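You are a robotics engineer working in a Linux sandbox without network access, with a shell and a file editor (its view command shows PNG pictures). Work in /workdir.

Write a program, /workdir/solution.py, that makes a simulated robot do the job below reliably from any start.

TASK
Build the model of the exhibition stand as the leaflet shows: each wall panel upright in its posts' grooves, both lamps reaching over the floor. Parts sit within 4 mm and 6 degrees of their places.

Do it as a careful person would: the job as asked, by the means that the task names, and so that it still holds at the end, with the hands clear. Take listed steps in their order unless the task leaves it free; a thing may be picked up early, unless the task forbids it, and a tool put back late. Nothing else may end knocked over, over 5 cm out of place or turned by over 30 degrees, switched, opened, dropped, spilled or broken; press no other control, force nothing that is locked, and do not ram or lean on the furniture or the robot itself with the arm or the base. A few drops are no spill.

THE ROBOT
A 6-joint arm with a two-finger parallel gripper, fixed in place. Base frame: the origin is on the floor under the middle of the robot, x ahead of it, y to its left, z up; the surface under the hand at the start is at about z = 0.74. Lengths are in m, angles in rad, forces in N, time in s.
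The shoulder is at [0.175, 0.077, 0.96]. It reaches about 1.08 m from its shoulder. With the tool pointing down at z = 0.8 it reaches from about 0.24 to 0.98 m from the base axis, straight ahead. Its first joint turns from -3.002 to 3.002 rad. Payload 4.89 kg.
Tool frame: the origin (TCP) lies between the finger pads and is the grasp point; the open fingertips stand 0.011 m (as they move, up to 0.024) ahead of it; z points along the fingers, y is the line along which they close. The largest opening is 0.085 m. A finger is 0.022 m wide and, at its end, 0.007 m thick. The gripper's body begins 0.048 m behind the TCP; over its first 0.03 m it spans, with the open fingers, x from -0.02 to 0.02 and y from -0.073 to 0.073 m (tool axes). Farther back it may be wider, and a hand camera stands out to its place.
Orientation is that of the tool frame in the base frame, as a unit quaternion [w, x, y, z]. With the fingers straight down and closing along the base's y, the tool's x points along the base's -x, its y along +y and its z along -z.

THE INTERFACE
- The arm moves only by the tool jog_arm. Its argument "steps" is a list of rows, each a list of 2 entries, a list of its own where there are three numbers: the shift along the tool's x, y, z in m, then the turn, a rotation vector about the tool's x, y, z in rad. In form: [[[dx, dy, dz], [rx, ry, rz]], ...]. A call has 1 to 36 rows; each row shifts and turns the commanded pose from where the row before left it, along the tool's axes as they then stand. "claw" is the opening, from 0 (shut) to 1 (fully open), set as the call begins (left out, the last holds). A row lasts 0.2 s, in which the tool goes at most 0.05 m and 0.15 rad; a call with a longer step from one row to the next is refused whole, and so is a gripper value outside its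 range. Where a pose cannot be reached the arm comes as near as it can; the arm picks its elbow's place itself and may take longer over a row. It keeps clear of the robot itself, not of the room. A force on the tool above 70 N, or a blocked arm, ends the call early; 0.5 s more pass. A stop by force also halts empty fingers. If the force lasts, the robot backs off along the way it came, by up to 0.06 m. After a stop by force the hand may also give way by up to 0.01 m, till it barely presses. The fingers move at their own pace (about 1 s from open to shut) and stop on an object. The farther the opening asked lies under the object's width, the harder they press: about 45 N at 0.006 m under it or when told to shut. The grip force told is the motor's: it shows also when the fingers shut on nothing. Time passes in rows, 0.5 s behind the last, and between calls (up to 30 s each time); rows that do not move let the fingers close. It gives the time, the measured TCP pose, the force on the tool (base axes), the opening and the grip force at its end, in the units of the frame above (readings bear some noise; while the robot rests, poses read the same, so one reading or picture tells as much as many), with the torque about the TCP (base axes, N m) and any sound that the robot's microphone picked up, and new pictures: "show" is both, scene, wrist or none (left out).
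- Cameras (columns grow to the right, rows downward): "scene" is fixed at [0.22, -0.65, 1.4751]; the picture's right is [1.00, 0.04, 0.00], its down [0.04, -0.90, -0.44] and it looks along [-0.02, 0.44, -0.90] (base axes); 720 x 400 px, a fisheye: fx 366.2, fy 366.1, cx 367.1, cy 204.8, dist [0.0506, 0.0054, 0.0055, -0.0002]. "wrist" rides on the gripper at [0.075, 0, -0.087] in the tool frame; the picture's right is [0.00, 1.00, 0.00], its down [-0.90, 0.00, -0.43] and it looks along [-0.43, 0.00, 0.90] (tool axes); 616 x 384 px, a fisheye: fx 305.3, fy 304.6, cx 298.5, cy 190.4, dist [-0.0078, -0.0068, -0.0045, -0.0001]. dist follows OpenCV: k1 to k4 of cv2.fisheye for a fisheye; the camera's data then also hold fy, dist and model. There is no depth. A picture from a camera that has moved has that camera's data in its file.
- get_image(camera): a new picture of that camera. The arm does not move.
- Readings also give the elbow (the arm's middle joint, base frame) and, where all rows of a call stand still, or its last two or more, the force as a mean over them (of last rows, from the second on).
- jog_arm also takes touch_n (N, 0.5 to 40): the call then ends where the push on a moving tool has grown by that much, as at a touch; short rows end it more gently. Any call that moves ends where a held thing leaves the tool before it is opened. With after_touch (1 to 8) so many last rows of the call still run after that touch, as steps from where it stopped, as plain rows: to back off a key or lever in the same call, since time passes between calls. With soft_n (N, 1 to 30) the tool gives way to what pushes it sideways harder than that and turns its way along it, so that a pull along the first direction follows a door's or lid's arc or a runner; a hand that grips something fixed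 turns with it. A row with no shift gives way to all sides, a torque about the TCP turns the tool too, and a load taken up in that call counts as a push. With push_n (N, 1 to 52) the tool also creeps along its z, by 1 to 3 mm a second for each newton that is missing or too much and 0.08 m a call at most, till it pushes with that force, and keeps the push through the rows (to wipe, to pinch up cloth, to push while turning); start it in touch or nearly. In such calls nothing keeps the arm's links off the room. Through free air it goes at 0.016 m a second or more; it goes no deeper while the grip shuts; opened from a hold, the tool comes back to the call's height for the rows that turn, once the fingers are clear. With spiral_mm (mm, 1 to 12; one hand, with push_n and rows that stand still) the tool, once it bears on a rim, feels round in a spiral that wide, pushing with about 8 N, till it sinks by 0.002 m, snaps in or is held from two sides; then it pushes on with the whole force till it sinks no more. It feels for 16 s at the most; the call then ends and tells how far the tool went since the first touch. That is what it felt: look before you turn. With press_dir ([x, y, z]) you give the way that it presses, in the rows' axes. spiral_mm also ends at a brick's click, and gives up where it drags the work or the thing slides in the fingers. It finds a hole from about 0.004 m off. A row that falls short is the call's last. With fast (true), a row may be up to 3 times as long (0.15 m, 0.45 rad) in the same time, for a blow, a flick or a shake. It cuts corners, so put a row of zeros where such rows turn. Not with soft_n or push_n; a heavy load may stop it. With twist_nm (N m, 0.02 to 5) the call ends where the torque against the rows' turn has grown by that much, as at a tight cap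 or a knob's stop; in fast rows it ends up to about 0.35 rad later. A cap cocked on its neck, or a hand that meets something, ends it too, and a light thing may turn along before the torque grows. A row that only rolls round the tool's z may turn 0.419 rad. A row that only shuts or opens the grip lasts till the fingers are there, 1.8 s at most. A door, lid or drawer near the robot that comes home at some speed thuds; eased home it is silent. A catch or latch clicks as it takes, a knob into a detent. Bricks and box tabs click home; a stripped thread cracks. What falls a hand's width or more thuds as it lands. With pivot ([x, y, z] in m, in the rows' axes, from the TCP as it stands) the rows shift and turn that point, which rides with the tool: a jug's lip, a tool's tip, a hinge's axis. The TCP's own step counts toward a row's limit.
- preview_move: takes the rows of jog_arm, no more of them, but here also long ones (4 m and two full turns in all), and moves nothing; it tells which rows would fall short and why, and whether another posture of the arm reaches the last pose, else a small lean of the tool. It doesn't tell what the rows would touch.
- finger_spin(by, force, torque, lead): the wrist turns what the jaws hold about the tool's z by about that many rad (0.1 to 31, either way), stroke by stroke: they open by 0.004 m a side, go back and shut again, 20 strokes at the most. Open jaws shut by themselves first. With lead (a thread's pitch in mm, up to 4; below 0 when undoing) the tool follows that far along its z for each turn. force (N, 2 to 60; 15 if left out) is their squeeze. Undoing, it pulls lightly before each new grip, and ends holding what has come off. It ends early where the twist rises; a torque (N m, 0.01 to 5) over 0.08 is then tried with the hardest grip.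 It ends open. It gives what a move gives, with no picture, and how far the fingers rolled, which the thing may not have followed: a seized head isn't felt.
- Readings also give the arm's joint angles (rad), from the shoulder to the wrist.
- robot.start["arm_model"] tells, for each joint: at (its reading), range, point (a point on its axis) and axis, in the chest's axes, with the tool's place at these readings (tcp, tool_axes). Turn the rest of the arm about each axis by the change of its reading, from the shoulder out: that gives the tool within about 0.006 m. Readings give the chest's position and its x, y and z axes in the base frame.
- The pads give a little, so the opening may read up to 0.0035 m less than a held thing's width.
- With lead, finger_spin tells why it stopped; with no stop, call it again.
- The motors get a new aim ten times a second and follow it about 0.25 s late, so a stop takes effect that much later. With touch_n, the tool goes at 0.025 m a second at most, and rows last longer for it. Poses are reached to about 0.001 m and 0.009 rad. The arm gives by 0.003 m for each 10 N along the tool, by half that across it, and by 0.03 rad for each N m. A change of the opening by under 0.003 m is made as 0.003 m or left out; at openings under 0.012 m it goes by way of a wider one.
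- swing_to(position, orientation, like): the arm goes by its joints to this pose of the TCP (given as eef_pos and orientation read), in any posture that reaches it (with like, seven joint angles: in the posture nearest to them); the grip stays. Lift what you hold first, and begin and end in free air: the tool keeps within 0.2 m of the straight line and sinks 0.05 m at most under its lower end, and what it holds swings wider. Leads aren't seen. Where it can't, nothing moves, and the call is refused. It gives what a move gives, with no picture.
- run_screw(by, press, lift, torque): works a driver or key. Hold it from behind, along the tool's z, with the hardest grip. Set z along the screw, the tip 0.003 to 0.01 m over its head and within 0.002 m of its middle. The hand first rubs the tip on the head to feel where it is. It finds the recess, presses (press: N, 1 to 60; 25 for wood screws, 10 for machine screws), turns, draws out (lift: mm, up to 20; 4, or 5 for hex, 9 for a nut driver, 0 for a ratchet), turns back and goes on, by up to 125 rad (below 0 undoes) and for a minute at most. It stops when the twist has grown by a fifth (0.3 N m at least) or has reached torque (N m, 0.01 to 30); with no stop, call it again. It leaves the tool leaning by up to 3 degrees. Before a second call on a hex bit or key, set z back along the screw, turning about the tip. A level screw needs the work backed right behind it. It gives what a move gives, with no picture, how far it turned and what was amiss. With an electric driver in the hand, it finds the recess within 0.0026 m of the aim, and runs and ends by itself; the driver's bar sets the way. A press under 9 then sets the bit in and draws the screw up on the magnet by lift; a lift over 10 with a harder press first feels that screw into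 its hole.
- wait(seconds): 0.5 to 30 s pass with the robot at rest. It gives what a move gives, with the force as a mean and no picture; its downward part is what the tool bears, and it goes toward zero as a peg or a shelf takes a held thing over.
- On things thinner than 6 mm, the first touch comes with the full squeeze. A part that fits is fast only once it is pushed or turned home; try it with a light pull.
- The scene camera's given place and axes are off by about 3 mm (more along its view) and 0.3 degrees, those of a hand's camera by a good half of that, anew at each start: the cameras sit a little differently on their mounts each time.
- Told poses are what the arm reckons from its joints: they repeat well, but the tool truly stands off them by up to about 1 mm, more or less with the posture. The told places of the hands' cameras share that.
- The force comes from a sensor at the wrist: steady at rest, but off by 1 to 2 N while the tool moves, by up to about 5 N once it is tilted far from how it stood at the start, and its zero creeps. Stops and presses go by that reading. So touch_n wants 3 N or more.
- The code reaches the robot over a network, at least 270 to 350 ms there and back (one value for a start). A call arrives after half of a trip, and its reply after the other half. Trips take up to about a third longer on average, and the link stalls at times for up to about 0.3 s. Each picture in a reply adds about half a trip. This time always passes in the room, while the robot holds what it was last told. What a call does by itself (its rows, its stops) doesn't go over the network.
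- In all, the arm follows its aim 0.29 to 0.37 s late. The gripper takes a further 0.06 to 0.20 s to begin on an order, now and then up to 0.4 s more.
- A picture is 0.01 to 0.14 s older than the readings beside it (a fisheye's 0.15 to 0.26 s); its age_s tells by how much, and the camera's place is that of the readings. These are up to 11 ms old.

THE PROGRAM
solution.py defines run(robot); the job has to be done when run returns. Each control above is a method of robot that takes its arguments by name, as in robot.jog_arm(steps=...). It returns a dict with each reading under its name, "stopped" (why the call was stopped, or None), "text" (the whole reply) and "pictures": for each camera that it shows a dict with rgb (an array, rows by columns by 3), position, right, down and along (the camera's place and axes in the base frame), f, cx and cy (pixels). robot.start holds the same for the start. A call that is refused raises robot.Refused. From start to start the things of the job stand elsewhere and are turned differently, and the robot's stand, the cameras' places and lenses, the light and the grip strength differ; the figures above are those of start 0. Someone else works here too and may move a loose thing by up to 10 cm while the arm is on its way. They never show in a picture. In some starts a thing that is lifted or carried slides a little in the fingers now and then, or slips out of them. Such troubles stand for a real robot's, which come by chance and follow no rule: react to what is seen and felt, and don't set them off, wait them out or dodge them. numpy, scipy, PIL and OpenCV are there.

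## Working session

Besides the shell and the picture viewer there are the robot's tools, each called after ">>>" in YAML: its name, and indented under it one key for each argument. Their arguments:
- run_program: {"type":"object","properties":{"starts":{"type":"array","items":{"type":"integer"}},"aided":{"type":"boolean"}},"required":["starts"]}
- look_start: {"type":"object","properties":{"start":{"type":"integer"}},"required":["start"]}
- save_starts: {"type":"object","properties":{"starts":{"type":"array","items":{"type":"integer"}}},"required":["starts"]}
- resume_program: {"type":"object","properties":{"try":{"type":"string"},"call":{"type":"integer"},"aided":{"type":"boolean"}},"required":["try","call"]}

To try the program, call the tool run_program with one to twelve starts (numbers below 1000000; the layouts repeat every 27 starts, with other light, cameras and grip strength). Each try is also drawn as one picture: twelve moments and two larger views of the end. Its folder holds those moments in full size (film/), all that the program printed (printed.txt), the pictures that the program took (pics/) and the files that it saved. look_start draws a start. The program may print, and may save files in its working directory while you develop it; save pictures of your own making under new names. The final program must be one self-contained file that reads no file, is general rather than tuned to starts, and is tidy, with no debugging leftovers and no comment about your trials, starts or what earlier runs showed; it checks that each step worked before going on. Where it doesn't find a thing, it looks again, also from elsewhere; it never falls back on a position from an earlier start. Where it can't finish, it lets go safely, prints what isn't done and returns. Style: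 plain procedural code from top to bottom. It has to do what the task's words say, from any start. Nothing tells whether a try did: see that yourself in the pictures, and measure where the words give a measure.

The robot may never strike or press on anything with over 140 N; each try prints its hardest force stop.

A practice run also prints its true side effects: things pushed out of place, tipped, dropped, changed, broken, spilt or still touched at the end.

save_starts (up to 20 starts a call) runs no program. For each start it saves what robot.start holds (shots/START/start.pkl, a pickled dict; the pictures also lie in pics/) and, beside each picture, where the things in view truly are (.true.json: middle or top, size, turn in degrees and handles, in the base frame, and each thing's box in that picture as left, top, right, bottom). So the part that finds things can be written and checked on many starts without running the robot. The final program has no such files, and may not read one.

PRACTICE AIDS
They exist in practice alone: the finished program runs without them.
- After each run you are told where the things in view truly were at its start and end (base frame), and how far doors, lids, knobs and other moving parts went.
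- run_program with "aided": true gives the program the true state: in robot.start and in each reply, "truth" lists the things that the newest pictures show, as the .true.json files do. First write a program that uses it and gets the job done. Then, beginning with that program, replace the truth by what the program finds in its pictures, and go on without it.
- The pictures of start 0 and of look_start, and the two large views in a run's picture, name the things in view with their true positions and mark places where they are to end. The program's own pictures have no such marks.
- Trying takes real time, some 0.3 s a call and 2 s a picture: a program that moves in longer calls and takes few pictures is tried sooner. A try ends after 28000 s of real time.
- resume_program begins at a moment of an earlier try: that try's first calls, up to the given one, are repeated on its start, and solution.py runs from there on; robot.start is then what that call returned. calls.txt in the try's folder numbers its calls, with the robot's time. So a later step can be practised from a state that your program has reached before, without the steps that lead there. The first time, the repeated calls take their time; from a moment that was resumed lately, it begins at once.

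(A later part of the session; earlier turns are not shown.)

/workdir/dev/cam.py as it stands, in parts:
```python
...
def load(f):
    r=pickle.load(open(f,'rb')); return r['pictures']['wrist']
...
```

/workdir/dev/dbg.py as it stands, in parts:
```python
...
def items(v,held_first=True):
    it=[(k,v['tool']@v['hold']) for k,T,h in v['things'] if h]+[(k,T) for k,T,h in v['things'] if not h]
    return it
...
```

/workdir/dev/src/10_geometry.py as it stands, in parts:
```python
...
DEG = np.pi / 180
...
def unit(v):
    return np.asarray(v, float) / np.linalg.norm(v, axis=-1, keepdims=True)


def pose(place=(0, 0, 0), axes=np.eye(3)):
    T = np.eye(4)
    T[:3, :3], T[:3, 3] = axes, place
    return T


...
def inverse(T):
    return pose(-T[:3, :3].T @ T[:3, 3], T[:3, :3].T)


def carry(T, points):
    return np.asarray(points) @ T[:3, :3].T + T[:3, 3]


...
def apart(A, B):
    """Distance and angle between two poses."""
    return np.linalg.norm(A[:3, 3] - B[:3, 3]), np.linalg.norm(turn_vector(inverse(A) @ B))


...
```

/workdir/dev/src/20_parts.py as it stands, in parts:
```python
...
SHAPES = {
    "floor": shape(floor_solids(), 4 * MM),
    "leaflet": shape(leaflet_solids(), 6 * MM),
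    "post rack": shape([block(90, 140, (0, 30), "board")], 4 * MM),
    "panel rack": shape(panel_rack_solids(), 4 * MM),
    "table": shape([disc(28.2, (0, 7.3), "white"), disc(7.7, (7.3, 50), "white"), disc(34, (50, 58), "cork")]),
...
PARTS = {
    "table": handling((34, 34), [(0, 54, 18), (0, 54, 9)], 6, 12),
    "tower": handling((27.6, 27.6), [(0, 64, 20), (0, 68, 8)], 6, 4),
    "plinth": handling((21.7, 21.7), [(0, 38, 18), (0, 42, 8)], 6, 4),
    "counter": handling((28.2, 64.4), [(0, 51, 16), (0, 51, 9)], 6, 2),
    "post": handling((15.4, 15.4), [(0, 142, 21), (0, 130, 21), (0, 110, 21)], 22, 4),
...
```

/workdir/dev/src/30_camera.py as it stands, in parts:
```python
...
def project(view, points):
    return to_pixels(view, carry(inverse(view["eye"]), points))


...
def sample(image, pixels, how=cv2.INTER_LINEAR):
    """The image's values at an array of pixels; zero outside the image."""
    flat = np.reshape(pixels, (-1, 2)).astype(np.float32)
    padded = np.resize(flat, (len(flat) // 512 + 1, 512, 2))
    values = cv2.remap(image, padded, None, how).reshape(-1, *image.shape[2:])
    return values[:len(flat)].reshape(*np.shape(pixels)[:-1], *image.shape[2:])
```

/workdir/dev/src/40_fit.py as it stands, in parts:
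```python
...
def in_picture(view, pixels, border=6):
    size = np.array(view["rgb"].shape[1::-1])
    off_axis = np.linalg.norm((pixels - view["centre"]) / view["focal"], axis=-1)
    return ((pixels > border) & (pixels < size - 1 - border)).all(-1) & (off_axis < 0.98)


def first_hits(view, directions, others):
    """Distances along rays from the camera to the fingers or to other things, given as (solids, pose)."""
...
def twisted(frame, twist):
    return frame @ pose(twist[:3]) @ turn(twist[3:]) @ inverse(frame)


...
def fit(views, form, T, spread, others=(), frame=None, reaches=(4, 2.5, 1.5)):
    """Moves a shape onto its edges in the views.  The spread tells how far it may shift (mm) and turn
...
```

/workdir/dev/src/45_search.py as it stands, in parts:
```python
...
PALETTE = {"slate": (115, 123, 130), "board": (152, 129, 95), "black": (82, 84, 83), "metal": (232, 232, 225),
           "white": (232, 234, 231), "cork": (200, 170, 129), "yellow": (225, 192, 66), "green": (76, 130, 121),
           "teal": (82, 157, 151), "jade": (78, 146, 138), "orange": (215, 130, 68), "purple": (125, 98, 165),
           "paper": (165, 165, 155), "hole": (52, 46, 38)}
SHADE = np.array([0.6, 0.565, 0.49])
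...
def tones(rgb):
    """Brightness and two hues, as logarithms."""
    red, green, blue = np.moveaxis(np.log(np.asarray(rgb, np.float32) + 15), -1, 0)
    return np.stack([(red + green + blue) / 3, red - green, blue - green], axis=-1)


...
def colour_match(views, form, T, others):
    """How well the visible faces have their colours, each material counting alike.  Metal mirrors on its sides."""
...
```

View /workdir/dev/m.png

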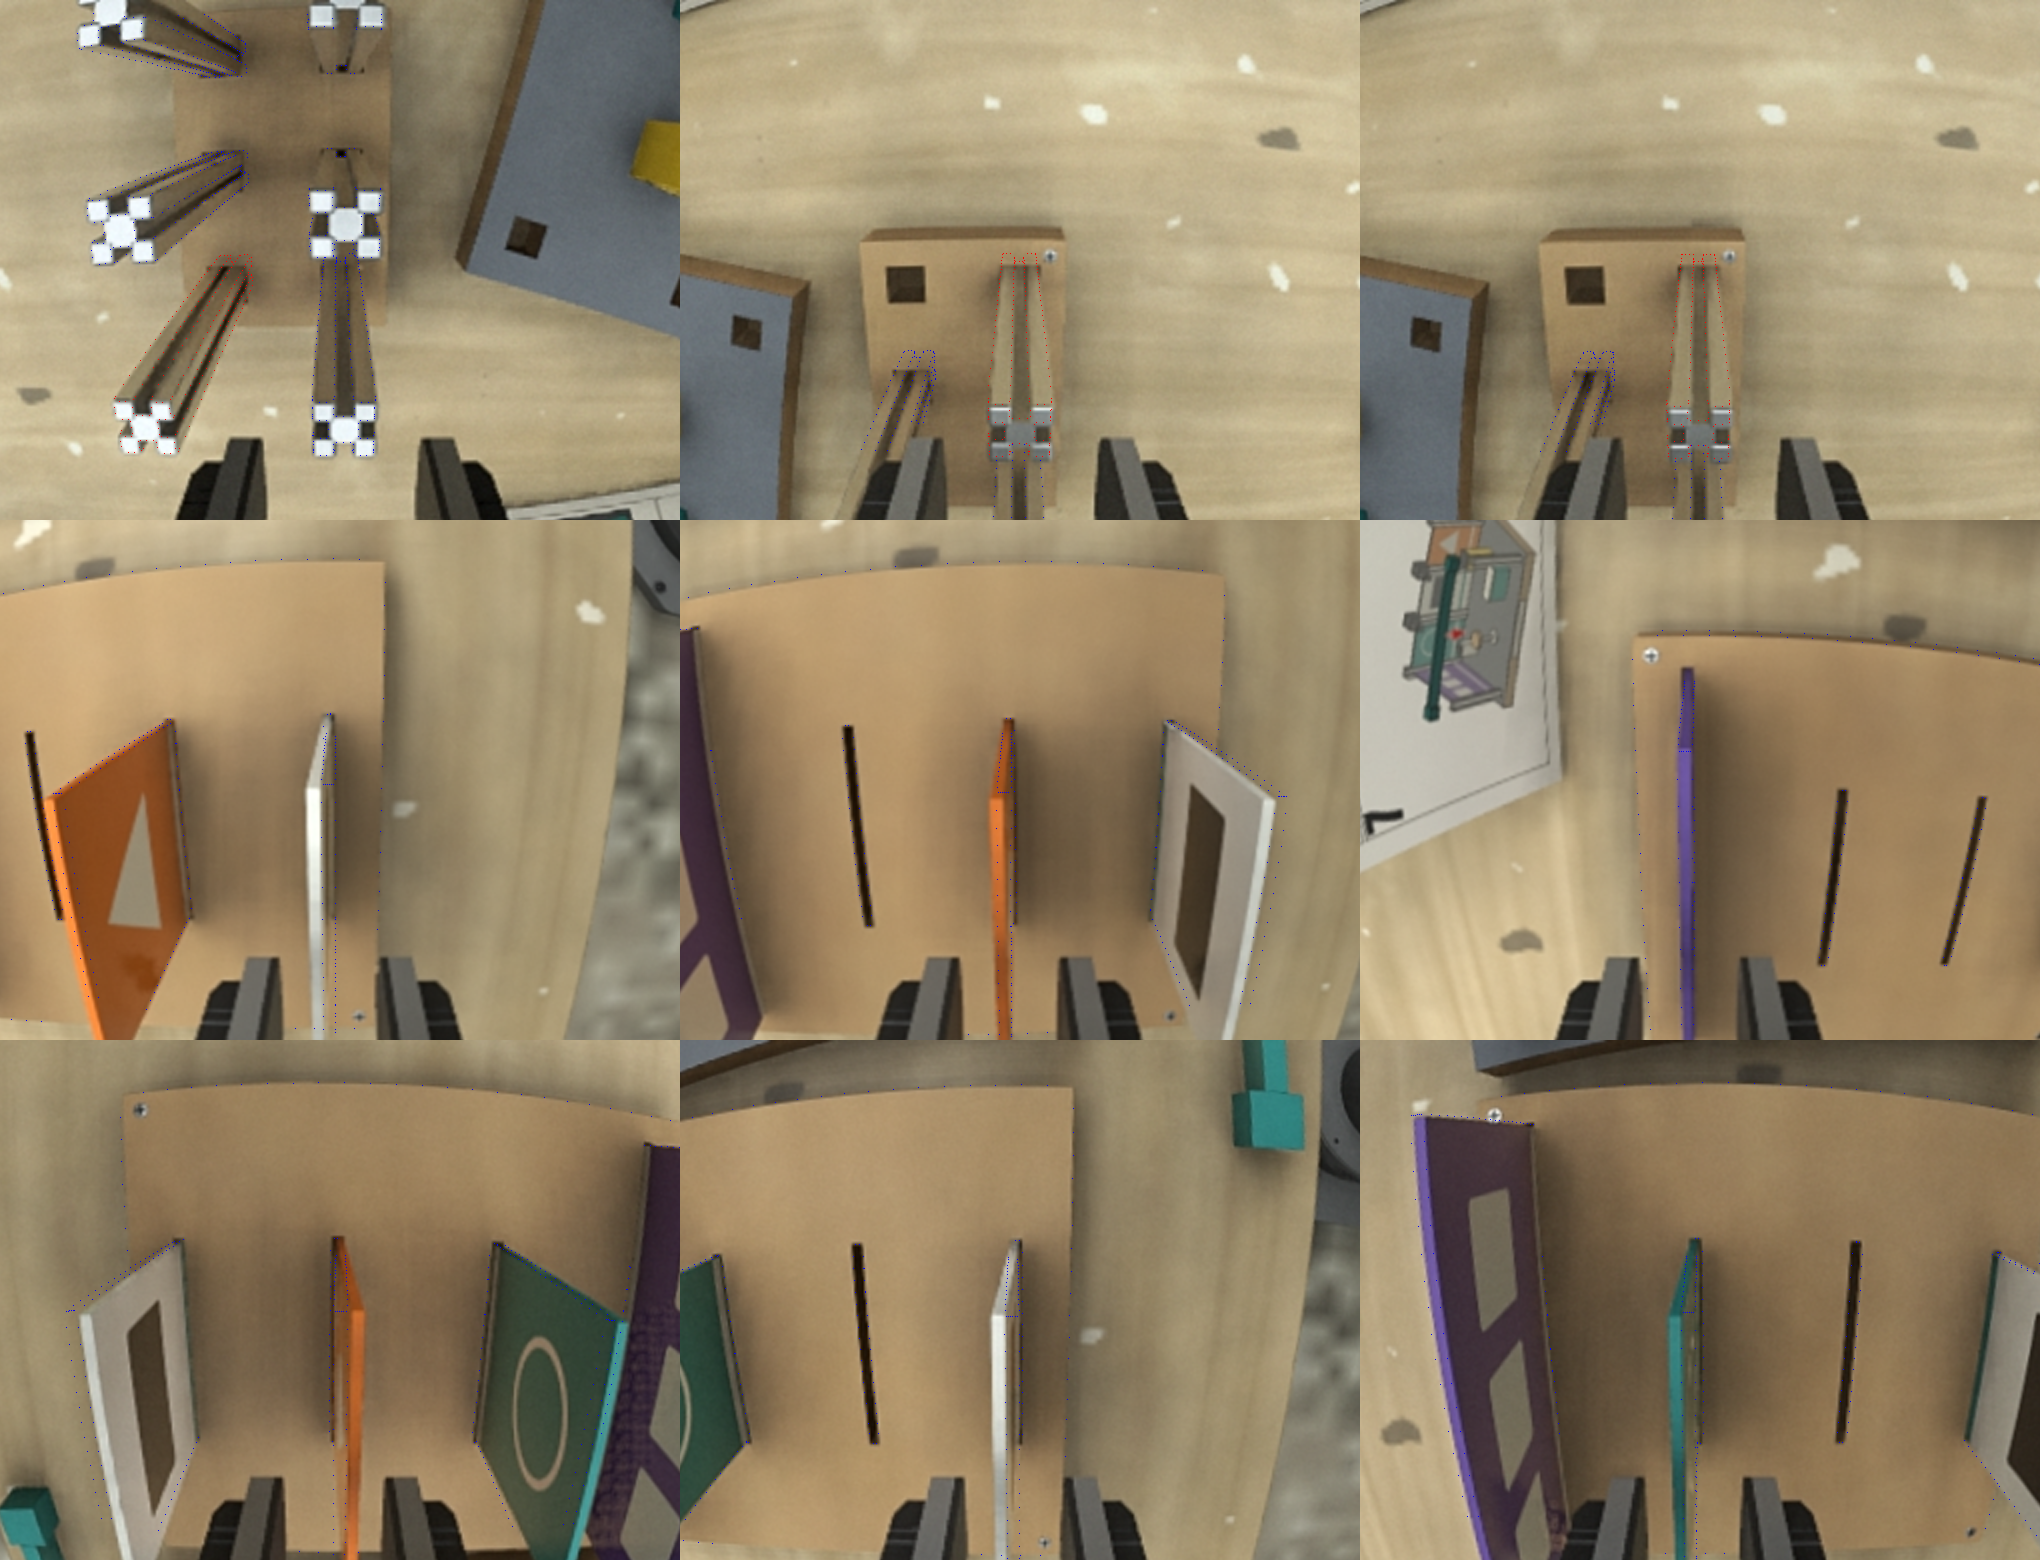

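```bash
cd /workdir/dev; cat >> dbg.py <<'EOF'
def closeups(pat):
    for f in sorted(glob.glob(f'/workdir/runs/{pat}/v/*.pkl')):
        v=pickle.load(open(f,'rb'))
        if any(h for k,T,h in v['things']) or v['opening']>0.083: continue
        best=None
        for k,T,h in v['things']:
            if k in PARTS:
                p=carry(inverse(T),carry(v['tool'],Z*0.06)); F=SHAPES[k]
                d=np.linalg.norm(p-np.clip(p,F['low'],F['high']))
                if best is None or d<best[0]: best=(d,k,T)
        if best and best[0]<0.012:
            v['rgb']=cv2.imdecode(v['png'],1); v['name']=f.split('/')[-3]+':'+f[-8:-4]
            yield v,best[1],best[2],[(SHAPES[k]['solids'],T) for k,T,h in v['things'] if T is not best[2]]
def face_tones(v,form,T,others):
    faces,colours=form['faces'][:1500],form['colours'][:1500]
    points,normals=carry(T,faces[:,0]),faces[:,1]@T[:3,:3].T
    kinds=np.char.add(colours.astype(str),np.where(normals[:,2]>0.4,' top',' side'))
    sight,pixels=points-v['eye'][:3,3],project(v,points)
    shown=in_picture(v,pixels)&((unit(sight)*normals).sum(1)<-0.25)
    shown&=first_hits(v,unit(sight),[(form['solids'],T),*others])>np.linalg.norm(sight,axis=1)
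    t=tones(sample(v['rgb'],pixels)*v['gain'])
    return {k:(int((shown&(kinds==k)).sum()),np.median(t[shown&(kinds==k)],0)-tones(np.multiply(PALETTE[k.split()[0]],1 if k.endswith('top') else SHADE))) for k in sorted(set(kinds[shown]))}
EOF
cat > t26.py <<'EOF'
from dbg import *
seen={}
for v,k,T,oth in closeups('019*'):
    key=(v['name'][:11],k,(T[:2,3]*50).round().tobytes()); seen[key]=seen.get(key,0)+1
    if seen[key]>1 or not(k=='post' or 'panel' in k): continue
    form=SHAPES[k]
    if 'panel' in k:
        piv=T@pose((0,0,.012))
        R=[fit([v],form,twisted(piv,np.r_[0,0,0,a*DEG,0,0])@T,(2,1,1,1,0.3,1),oth,piv,(6,3,1.5)) for a in np.arange(-4,4.1,1)]
        R=[(a*np.sqrt(colour_match([v],form,U,oth)+0.02),a,U) for U,a,n in R]; _,a,U=max(R,key=lambda r:r[0])
    else: U,a,n=fit([v],form,T,(3,3,1,.7,.7,6),oth,T,(10,6,3,1.5))
    neg=[fit([v],form,T@pose(d),(3,3,1,.7,.7,6),oth,T,(10,6,3,1.5))[1] for d in ((0,.025,0),(0,-.025,0))]
    print(v['name'],k,'agree',round(a,2),'neg',np.round(neg,2),'col',round(colour_match([v],form,U,oth),2),{a:(n,t.round(2).tolist()) for a,(n,t) in face_tones(v,form,U,oth).items() if a!='metal side'})
EOF
python3 t26.py | sed 's/np.str_//g; s/00000[0-9]*//g; s/99999[0-9]*//g' | cut -c1-200
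```

```text
019_start0:0088 post agree 0.7 neg [0.47 0.25] col 0.54 {('metal top'): (14, [0.0, -0.00, 0.02])}
019_start0:0103 post agree 0.74 neg [0.27 0.2 ] col 0.57 {('metal top'): (14, [0.05, -0.00, 0.01])}
019_start0:0105 post agree 0.81 neg [0.31 0.15] col 0.03 {('metal top'): (14, [-0.54, -0.00, 0.0])}
019_start0:0240 teal panel agree 0.82 neg [0.05 0.09] col 0.09 {('jade side'): (1, [0.00, -0.25, 0.10]), ('jade top'): (11, [-0.37, -0.11, 0.0])}
019_start0:0291 white panel agree 0.82 neg [0.03 0.14] col 0.4 {('white top'): (11, [-0.21, 0.0, -0.02])}
019_start0:0360 white panel agree 0.22 neg [0.02 0.17] col 0.39 {('white top'): (11, [-0.55, 0.01, 0.0])}
019_start0:0363 orange panel agree 0.83 neg [0.03 0.  ] col 0.1 {('orange top'): (11, [-0.25, 0.1, -0.07])}
019_start1:0127 post agree 0.75 neg [0.55 0.18] col 0.57 {('metal top'): (14, [0.09, -0.00, 0.02])}
019_start1:0141 post agree 0.71 neg [0.25 0.24] col 0.55 {('metal top'): (14, [0.03, -0.01, 0.02])}
019_start1:0143 post agree 0.8 neg [0.31 0.45] col 0.57 {('metal top'): (14, [0.09, -0.00, 0.02])}
019_start1:0159 post agree 0.7 neg [0.29 0.18] col 0.55 {('metal top'): (14, [0.05, -0.00, 0.02])}
019_start1:0161 post agree 0.76 neg [0.26 0.18] col 0.57 {('metal top'): (14, [0.05, -0.01, 0.01])}
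019_start1:0181 post agree 0.64 neg [0.26 0.16] col 0.57 {('metal top'): (14, [0.02, -0.01, 0.02])}
019_start1:0183 post agree 0.76 neg [0.12 0.2 ] col 0.55 {('metal top'): (14, [0.1, -0.00, 0.02])}
019_start1:0213 post agree 0.82 neg [0.07 0.06] col 0.53 {('metal top'): (14, [0.1, -0.00, 0.02])}
019_start1:0215 post agree 0.86 neg [0.17 0.37] col 0.55 {('metal top'): (14, [0.1, -0.00, 0.02])}
019_start1:0231 post agree 0.76 neg [0.13 0.19] col 0.55 {('metal top'): (14, [0.07, -0.01, 0.02])}
019_start1:0233 post agree 0.79 neg [0.02 0.14] col 0.56 {('metal top'): (14, [0.09, -0.00, 0.02])}
019_start1:0252 post agree 0.77 neg [0.05 0.51] col 0.54 {('metal top'): (14, [0.1, -0.00, 0.02])}
019_start1:0254 teal panel agree 0.92 neg [0.03 0.  ] col 0.15 {('jade top'): (11, [-0.28, -0.01, 0.0])}
019_start1:0270 teal panel agree 0.83 neg [0.3 0.1] col 0.16 {('jade top'): (10, [-0.36, -0.09, 0.02])}
019_start1:0272 white panel agree 0.82 neg [0.07 0.2 ] col 0.44 {('white top'): (11, [-0.18, -0.00, -0.02])}
019_start1:0315 orange panel agree 0.76 neg [0.11 0.  ] col 0.17 {('orange side'): (2, [0.07, 0.09, -0.14]), ('orange top'): (11, [-0.31, 0.07, -0.03])}
019_start1:0374 orange panel agree 0.88 neg [0.06 0.3 ] col 0.11 {('orange top'): (10, [-0.31, 0.05, 0.07])}
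019_start1:0377 purple panel agree 0.87 neg [0.21 0.06] col 0.04 {('purple side'): (1, [0.28, -0.05, 0.18]), ('purple top'): (17, [-0.18, -0.02, -0.14])}
019_start1:0421 purple panel agree 0.85 neg [0.04 0.07] col 0.01 {('purple top'): (16, [-0.25, -0.07, -0.00])}
019_start10:0102 post agree 0.73 neg [0.31 0.19] col 0.59 {('metal top'): (14, [0.02, -0.00, 0.02])}
019_start10:0118 post agree 0.6 neg [0.18 0.23] col 0.56 {('metal top'): (14, [0.09, -0.0, 0.02])}
019_start10:0120 post agree 0.73 neg [0.22 0.3 ] col 0.57 {('metal top'): (14, [0.02, -0.00, 0.02])}
019_start10:0140 post agree 0.64 neg [0.27 0.22] col 0.54 {('metal top'): (14, [0.02, -0.01, 0.02])}
019_start10:0142 post agree 0.72 neg [0.32 0.19] col 0.58 {('metal top'): (14, [0.09, -0.0, 0.02])}
019_start10:0174 post agree 0.73 neg [0.23 0.13] col 0.59 {('metal top'): (14, [0.01, -0.01, 0.02])}
019_start10:0176 post agree 0.71 neg [0.11 0.14] col 0.56 {('metal top'): (14, [0.09, -0.0, 0.02])}
019_start10:0191 post agree 0.73 neg [0.12 0.06] col 0.57 {('metal top'): (14, [-0.00, -0.01, 0.02])}
019_start10:0193 post agree 0.72 neg [0.17 0.26] col 0.56 {('metal top'): (14, [0.07, -0.00, 0.02])}
019_start10:0213 post agree 0.75 neg [0.38 0.16] col 0.57 {('metal top'): (14, [0.07, -0.00, 0.02])}
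019_start10:0215 post agree 0.7 neg [0.05 0.12] col 0.56 {('metal top'): (14, [0.09, -0.00, 0.02])}
019_start10:0235 post agree 0.78 neg [0.13 0.  ] col 0.54 {('metal top'): (14, [-0.01, -0.01, 0.02])}
019_start10:0237 orange panel agree 0.84 neg [0.01 0.03] col 0.29 {('orange side'): (1, [-0.02, 0.10, -0.18]), ('orange top'): (11, [-0.23, 0.07, -0.0])}
019_start10:0264 orange panel agree 0.85 neg [0.31 0.06] col 0.28 {('orange top'): (9, [-0.25, 0.03, 0.09])}
019_start10:0266 white panel agree 0.83 neg [0.08 0.18] col 0.42 {('white top'): (11, [-0.23, -0.0, -0.02])}
019_start10:0309 teal panel agree 0.9 neg [0.14 0.01] col 0.11 {('jade side'): (1, [-0.0, -0.2, 0.10]), ('jade top'): (11, [-0.4, -0.07, 0.0])}
019_start10:0336 purple panel agree 0.77 neg [0.29 0.08] col 0.25 {('purple top'): (17, [-0.31, -0.05, -0.02])}
019_start10:0358 purple panel agree 0.79 neg [0.21 0.22] col 0.31 {('purple top'): (16, [-0.31, -0.07, -0.02])}
```

```bash
cd /workdir/dev; for r in ../runs/019*; do stat -c '%y %n' $r/v/0002.pkl $r/printed.txt; done; cat > t26.py <<'EOF'
from dbg import *
for v,k,T,oth in closeups('019*'):
    if k=='post' or 'panel' in k: continue
    form=SHAPES[k]
    U,a,n=fit([v],form,T,(3,3,1,.7,.7,6),oth,T,(10,6,3,1.5))
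    neg=[fit([v],form,T@pose(d),(3,3,1,.7,.7,6),oth,T,(10,6,3,1.5)) for d in ((0,.012,0),(0,-.012,0),(.012,0,0),(-.012,0,0),(.02,0,0),(0,.02,0))]
    print(v['name'],k,'agree',round(a,2),n,'neg',[round(float(b),2) for W,b,m in neg if apart(W,U)[0]>.002],'col',round(colour_match([v],form,U,oth),2))
EOF
python3 t26.py; grep -E "steer" ../runs/019_start1/printed.txt | cut -c1-80 | head -24
```

```text
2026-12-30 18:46:44.673451934 +0000 ../runs/019_start0/v/0002.pkl
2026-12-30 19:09:44.862918288 +0000 ../runs/019_start0/printed.txt
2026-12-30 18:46:44.018173733 +0000 ../runs/019_start1/v/0002.pkl
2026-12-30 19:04:14.006308269 +0000 ../runs/019_start1/printed.txt
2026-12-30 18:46:44.527157603 +0000 ../runs/019_start10/v/0002.pkl
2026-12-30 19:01:48.645224893 +0000 ../runs/019_start10/printed.txt
019_start0:0018 plinth agree 0.75 113 neg [0.12, 0.08, 0.22, 0.26, 0.23, 0.23] col 0.34
019_start0:0033 plinth agree 0.75 104 neg [0.1, 0.08, 0.43, 0.23, 0.17, 0.22] col 0.21
019_start0:0035 tower agree 0.96 132 neg [0.21, 0.34, 0.25, 0.06] col 0.57
019_start0:0048 tower agree 0.85 104 neg [0.14, 0.17, 0.29, 0.39, 0.12, 0.11] col 0.5
019_start0:0050 table agree 0.03 4 neg [0.01, 0.03, 0.04, 0.02, 0.02, 0.04] col 0.22
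019_start0:0055 table agree 0.86 117 neg [0.1, 0.18, 0.09, 0.29, 0.1, 0.13] col 0.39
019_start0:0068 table agree 0.81 66 neg [0.13, 0.13, 0.11, 0.18, 0.06, 0.11] col 0.48
019_start0:0070 counter agree 0.83 110 neg [0.16, 0.17, 0.4, 0.38, 0.32, 0.15] col 0.79
019_start0:0086 counter agree 0.8 94 neg [0.12, 0.11, 0.39, 0.41, 0.28, 0.16] col 0.43
019_start1:0020 plinth agree 0.76 115 neg [0.29, 0.27, 0.15, 0.09, 0.2, 0.23] col 0.55
019_start1:0038 plinth agree 0.82 113 neg [0.19, 0.49, 0.11, 0.07, 0.21, 0.23] col 0.28
019_start1:0041 tower agree 0.87 120 neg [0.27, 0.15, 0.21, 0.17, 0.09] col 0.32
019_start1:0078 tower agree 0.9 109 neg [0.28, 0.18, 0.27, 0.16, 0.1] col 0.37
019_start1:0080 table agree 0.89 124 neg [0.2, 0.1, 0.19, 0.22, 0.13, 0.11] col 0.38
019_start1:0098 table agree 0.88 100 neg [0.17, 0.1, 0.33, 0.16, 0.06, 0.09] col 0.44
019_start1:0100 counter agree 0.83 110 neg [0.1, 0.15, 0.37, 0.34, 0.4, 0.19] col 0.68
019_start1:0125 counter agree 0.75 88 neg [0.13, 0.11, 0.39, 0.41, 0.27, 0.14] col 0.49
019_start1:0423 lamp agree 0.93 184 neg [0.27, 0.26, 0.29, 0.29, 0.22, 0.14] col 0.46
019_start1:0441 lamp agree 0.84 154 neg [0.28, 0.23, 0.3, 0.33, 0.12, 0.22] col 0.43
019_start1:0443 lamp agree 0.76 166 neg [0.25, 0.28, 0.16, 0.19, 0.15, 0.18] col 0.6
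019_start1:0460 lamp agree 0.72 126 neg [0.23, 0.2, 0.22, 0.21, 0.23, 0.21] col 0.64
019_start1:0462 beam agree 0.95 136 neg [0.53, 0.52, 0.78, 0.59, 0.21] col 0.46
019_start1:0480 beam agree 0.9 124 neg [0.47, 0.45, 0.67, 0.48, 0.22] col 0.62
019_start10:0021 tower agree 0.95 131 neg [0.24, 0.29, 0.25, 0.09, 0.11] col 0.65
019_start10:0033 tower agree 0.82 101 neg [0.14, 0.22, 0.27, 0.11, 0.1] col 0.37
019_start10:0035 plinth agree 0.78 116 neg [0.35, 0.19, 0.11, 0.11, 0.17, 0.17] col 0.68
019_start10:0061 plinth agree 0.79 108 neg [0.23, 0.28, 0.1, 0.07, 0.24, 0.17] col 0.21
019_start10:0063 counter agree 0.83 110 neg [0.16, 0.18, 0.47, 0.38, 0.29, 0.12] col 0.78
019_start10:0076 counter agree 0.78 91 neg [0.13, 0.14, 0.41, 0.4, 0.27, 0.14] col 0.45
019_start10:0078 table agree 0.84 115 neg [0.18, 0.12, 0.12, 0.16, 0.11, 0.14] col 0.43
019_start10:0100 table agree 0.83 57 neg [0.13, 0.1, 0.16, 0.18, 0.06, 0.04] col 0.35
019_start10:0360 lamp agree 0.87 163 neg [0.36, 0.3, 0.23, 0.25, 0.15, 0.21] col 0.48
019_start10:0376 lamp agree 0.87 162 neg [0.3, 0.32, 0.26, 0.23, 0.26, 0.23] col 0.35
019_start10:0378 lamp agree 0.83 151 neg [0.29, 0.22, 0.21, 0.23, 0.16, 0.12] col 0.21
019_start10:0390 lamp agree 0.89 166 neg [0.39, 0.3, 0.21, 0.23, 0.19, 0.19] col 0.33
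019_start10:0392 beam agree 0.87 125 neg [0.49, 0.51, 0.79, 0.6, 0.13] col 0.48
019_start10:0406 beam agree 0.88 125 neg [0.49, 0.47, 0.67, 0.53, 0.29] col 0.61
[35]   steer 7 [-0.62  0.75 -0.09] [0.08 0.49 0.04]
[57]   steer 7 [-1.02 -0.19 -1.59] [0.37 0.3  0.23]
[69]   steer 7 [-0.87 -0.81 -0.38] [-0.08  0.12  0.2 ]
[75]   steer 1 [ 0.04 -0.09  0.47] [-0.1  -0.09 -0.24]
[95]   steer 7 [-0.46  0.03 -0.18] [-0.    0.55  0.18]
[113]   steer 5 [ 0.08  0.21 -0.8 ] [-0.13  0.    0.25]
[122]   steer 4 [ 0.03  0.45 -0.49] [-0.22 -0.7   0.18]
[136]   steer 1 [ 0.02 -0.18  0.25] [ 0.23 -0.06  0.12]
[154]   steer 3 [-0.28  0.18  0.15] [-0.31 -0.54  0.23]
[176]   steer 7 [-0.27 -0.6  -0.45] [-0.45  0.27  0.07]
[198]   steer 7 [-1.28  0.57 -0.58] [-0.02 -0.51 -0.12]
[208]   steer 5 [ 0.26  0.05 -0.56] [-0.23 -0.09  0.24]
[226]   steer 3 [ 0.17 -0.26  0.99] [-0.58  0.3   0.18]
[247]   steer 6 [-0.35 -0.05 -0.2 ] [0.09 0.23 0.25]
[263]   steer 1 [0.   0.21 0.42] [0.07 0.2  0.17]
[367]   steer 7 [ 0.15 -1.46 -1.13] [-0.12 -0.07  0.1 ]
[414]   steer 7 [-0.73  0.96 -0.63] [ 0.01 -0.07 -0.17]
[438]   steer 7 [-0.66 -0.84  0.38] [-0.27  0.63  0.1 ]
[457]   steer 6 [ 0.17 -0.45 -0.23] [0.58 0.2  0.03]
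[477]   steer 7 [-0.59  0.17 -0.13] [-0.06 -0.14 -0.02]
```

```bash
cd /workdir/dev; wc -l src/*; cat build.py; cat x_log.py; cat x_run1.py
```

```text
  152 src/10_geometry.py
  109 src/20_parts.py
   37 src/30_camera.py
   97 src/40_fit.py
  140 src/45_search.py
   28 src/47_calibrate.py
  140 src/50_arm.py
   94 src/60_moves.py
   48 src/65_world.py
  107 src/70_routes.py
  143 src/75_survey.py
  101 src/80_grasps.py
  221 src/85_handle.py
 1417 total
#!/usr/bin/env python3
"""build.py [extra.py ...]: concatenates src/*.py (and dev extras) into solution.py"""
import glob,sys
parts=sorted(glob.glob('/workdir/dev/src/*.py'))+sys.argv[1:]
open('/workdir/solution.py','w').write(''.join(open(f).read() for f in parts))


# ======== dev logging
import pickle, time, os, copy
np.set_printoptions(suppress=True, linewidth=220, precision=2)
DEV = SimpleNamespace(job=None, n=0, calls=0, t0=time.time(), fits=[], quiet=0)
def show(T): return f"{(T[:3,3]*1000).round(1)} yaw {yaw_of(T)/DEG:.1f} tilt {(T[:2,2]/DEG).round(1)}"
def tw(T): return f"{(T[:3,3]*1000).round(2)} {(turn_vector(T)/DEG).round(2)}"
def P(*a): print(f"[{DEV.calls}]", *a, flush=True)
def kind_of(form): return next((k for k, f in SHAPES.items() if f is form), '?')
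class Counting:
    def __init__(s, r): s._r = r
    def __getattr__(s, k):
        v = getattr(s._r, k)
        if k in ('jog_arm', 'preview_move', 'wait', 'get_image'):
            def f(**kw):
                DEV.calls += 1
                r = v(**kw)
                if k == 'jog_arm' and r['stopped'] and 'as much as was asked' not in r['stopped']: P('   STOPPED', r['stopped'], r['contact_force'], r['grip_width'])
                if k == 'jog_arm':
                    for l in r['text'].split('\n'):
                        if 'sound' in l or 'heard' in l or 'thud' in l: P('   SOUND', l)
                return r
            return f
        return v
def wrap(name, after=None, before=None):
    f = globals()[name]
    def g(*a, **k):
        b = before(*a, **k) if before else None
        try: r = f(*a, **k)
        except Trouble as e:
            if name in ('build_in', 'survey', 'way_to'): P('  TROUBLE in', name, e)
            raise
        if after: after(r, b, *a, **k)
        return r
    globals()[name] = g
def dump_view(v, job):
    d = {k: x for k, x in v.items() if k not in ('slopes', 'tones', 'rgb', 'truth')}
    d['png'] = cv2.imencode('.png', v['rgb'])[1]
    d['things'] = [(t.kind, t.pose.copy(), t is job.held) for t in job.things]; d['hold'] = getattr(job, 'hold', None); d['calls'] = DEV.calls
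    d['truth'] = job.reply.get('truth'); d['reply'] = {k: x for k, x in job.reply.items() if k not in ('pictures', 'truth')}; d['cam'] = camera_pose(job.reply['pictures']['wrist'])
    os.makedirs('v', exist_ok=True); pickle.dump(d, open(f'v/{DEV.calls:04d}.pkl', 'wb'))
wrap('snap', lambda r, b, job, *a, **k: dump_view(r, job))
wrap('best_in', lambda r, b, job, views, kind, *a, **k: P('  best', kind, round(r[0], 2), show(r[1]) if r[1] is not None else ''))
wrap('calibrate', lambda r, b, *a: P('  calibrate', len(a[0]), show(r[0]), tw(r[1])))
def checkpoint(job):
    d = {k: v for k, v in vars(job).items() if k not in ('robot', 'bench_views', 'reply')}
    d['things'] = [(t.kind, t.pose, t.seat) for t in job.things]; d['floor'] = job.things.index(job.floor); d['held'] = None; d.pop('grasp', None)
    os.makedirs('c', exist_ok=True); pickle.dump(d, open(f'c/{DEV.calls:04d}.pkl', 'wb'))
def restore(robot, f):
    d = pickle.load(open(f, 'rb')); job = SimpleNamespace(**d); job.robot = robot
    job.things = [Thing(*t) for t in d['things']]; job.floor = job.things[d['floor']]; job.reply = robot.start
    DEV.calls = int(f[-8:-4]); return job
wrap('build_in', None, lambda job, kind, *a: (checkpoint(job), P('=====', kind, round(time.time() - DEV.t0), 's'))[0])
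wrap('choose_plan', lambda r, b, job, *a: P('  plan', r and (round(float(r.cost), 1), tw(r.grasp.tool), round(r.grasp.opening, 3))))
wrap('way_to')
def _judge(r, b, views, form, T, *a, **k):
    if len(views) == 1 and DEV.job is not None: P('  judge', kind_of(form), round(r[0], 2), tw(inverse(T) @ r[1]))
wrap('judge', _judge)
wrap('take', lambda r, b, job, plan: P('  took', round(job.width * 1e3, 1), tw(job.grasp.tool @ job.hold)))
wrap('measure_hold', lambda r, b, job, view: P('  hold', np.round(r, 2), tw(job.hold @ inverse(b))), lambda job, view: job.hold)
wrap('measure_floor', lambda r, b, job, view, place: P('  floor', r, round(DEV.agree, 2), tw(inverse(b) @ job.floor.pose @ place)), lambda job, view, place: job.floor.pose @ place)
wrap('measure_seat', lambda r, b, job, view, kind, place: place[2, 3] > 0.027 and P('  seat', tw(inverse(job.floor.pose @ place) @ r)))
wrap('steer', lambda r, b, job, wanted: P('  steer', DEV.calls - b, tw(inverse(wanted) @ job.tool @ job.hold)), lambda *a: DEV.calls)
wrap('poke', lambda r, b, job, goal, depth: P('  POKE', job.held.kind, r, tw(inverse(goal) @ job.tool @ job.hold), job.reply['contact_force']))
def _fit(r, b, *a, **k): DEV.agree = r[1]
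wrap('fit', _fit)
wrap('best_nearby', lambda r, b, *a: P('  nearby', round(r[0], 2), show(r[1])))

def run(robot):
    robot = Counting(robot)
    job = begin(robot)
    survey(job)
    DEV.job = job
    for step in STEPS:
        for kind, place in sorted(step, key=lambda pair: -bearing_of(job, (job.floor.pose @ pair[1])[:3, 3])[0]):
            for attempt in range(3):
                try:
                    build_in(job, kind, place)
                    break
                except Trouble as e:
                    if job.held:
                        robot.jog_arm(steps=[[[0,0,0],[0,0,0]]], show='both'); return
    snap(job, way_to(job, moved(job.aim, Z*0.1)))
    for k in range(12): print()
    P('done', round(time.time() - DEV.t0))
```

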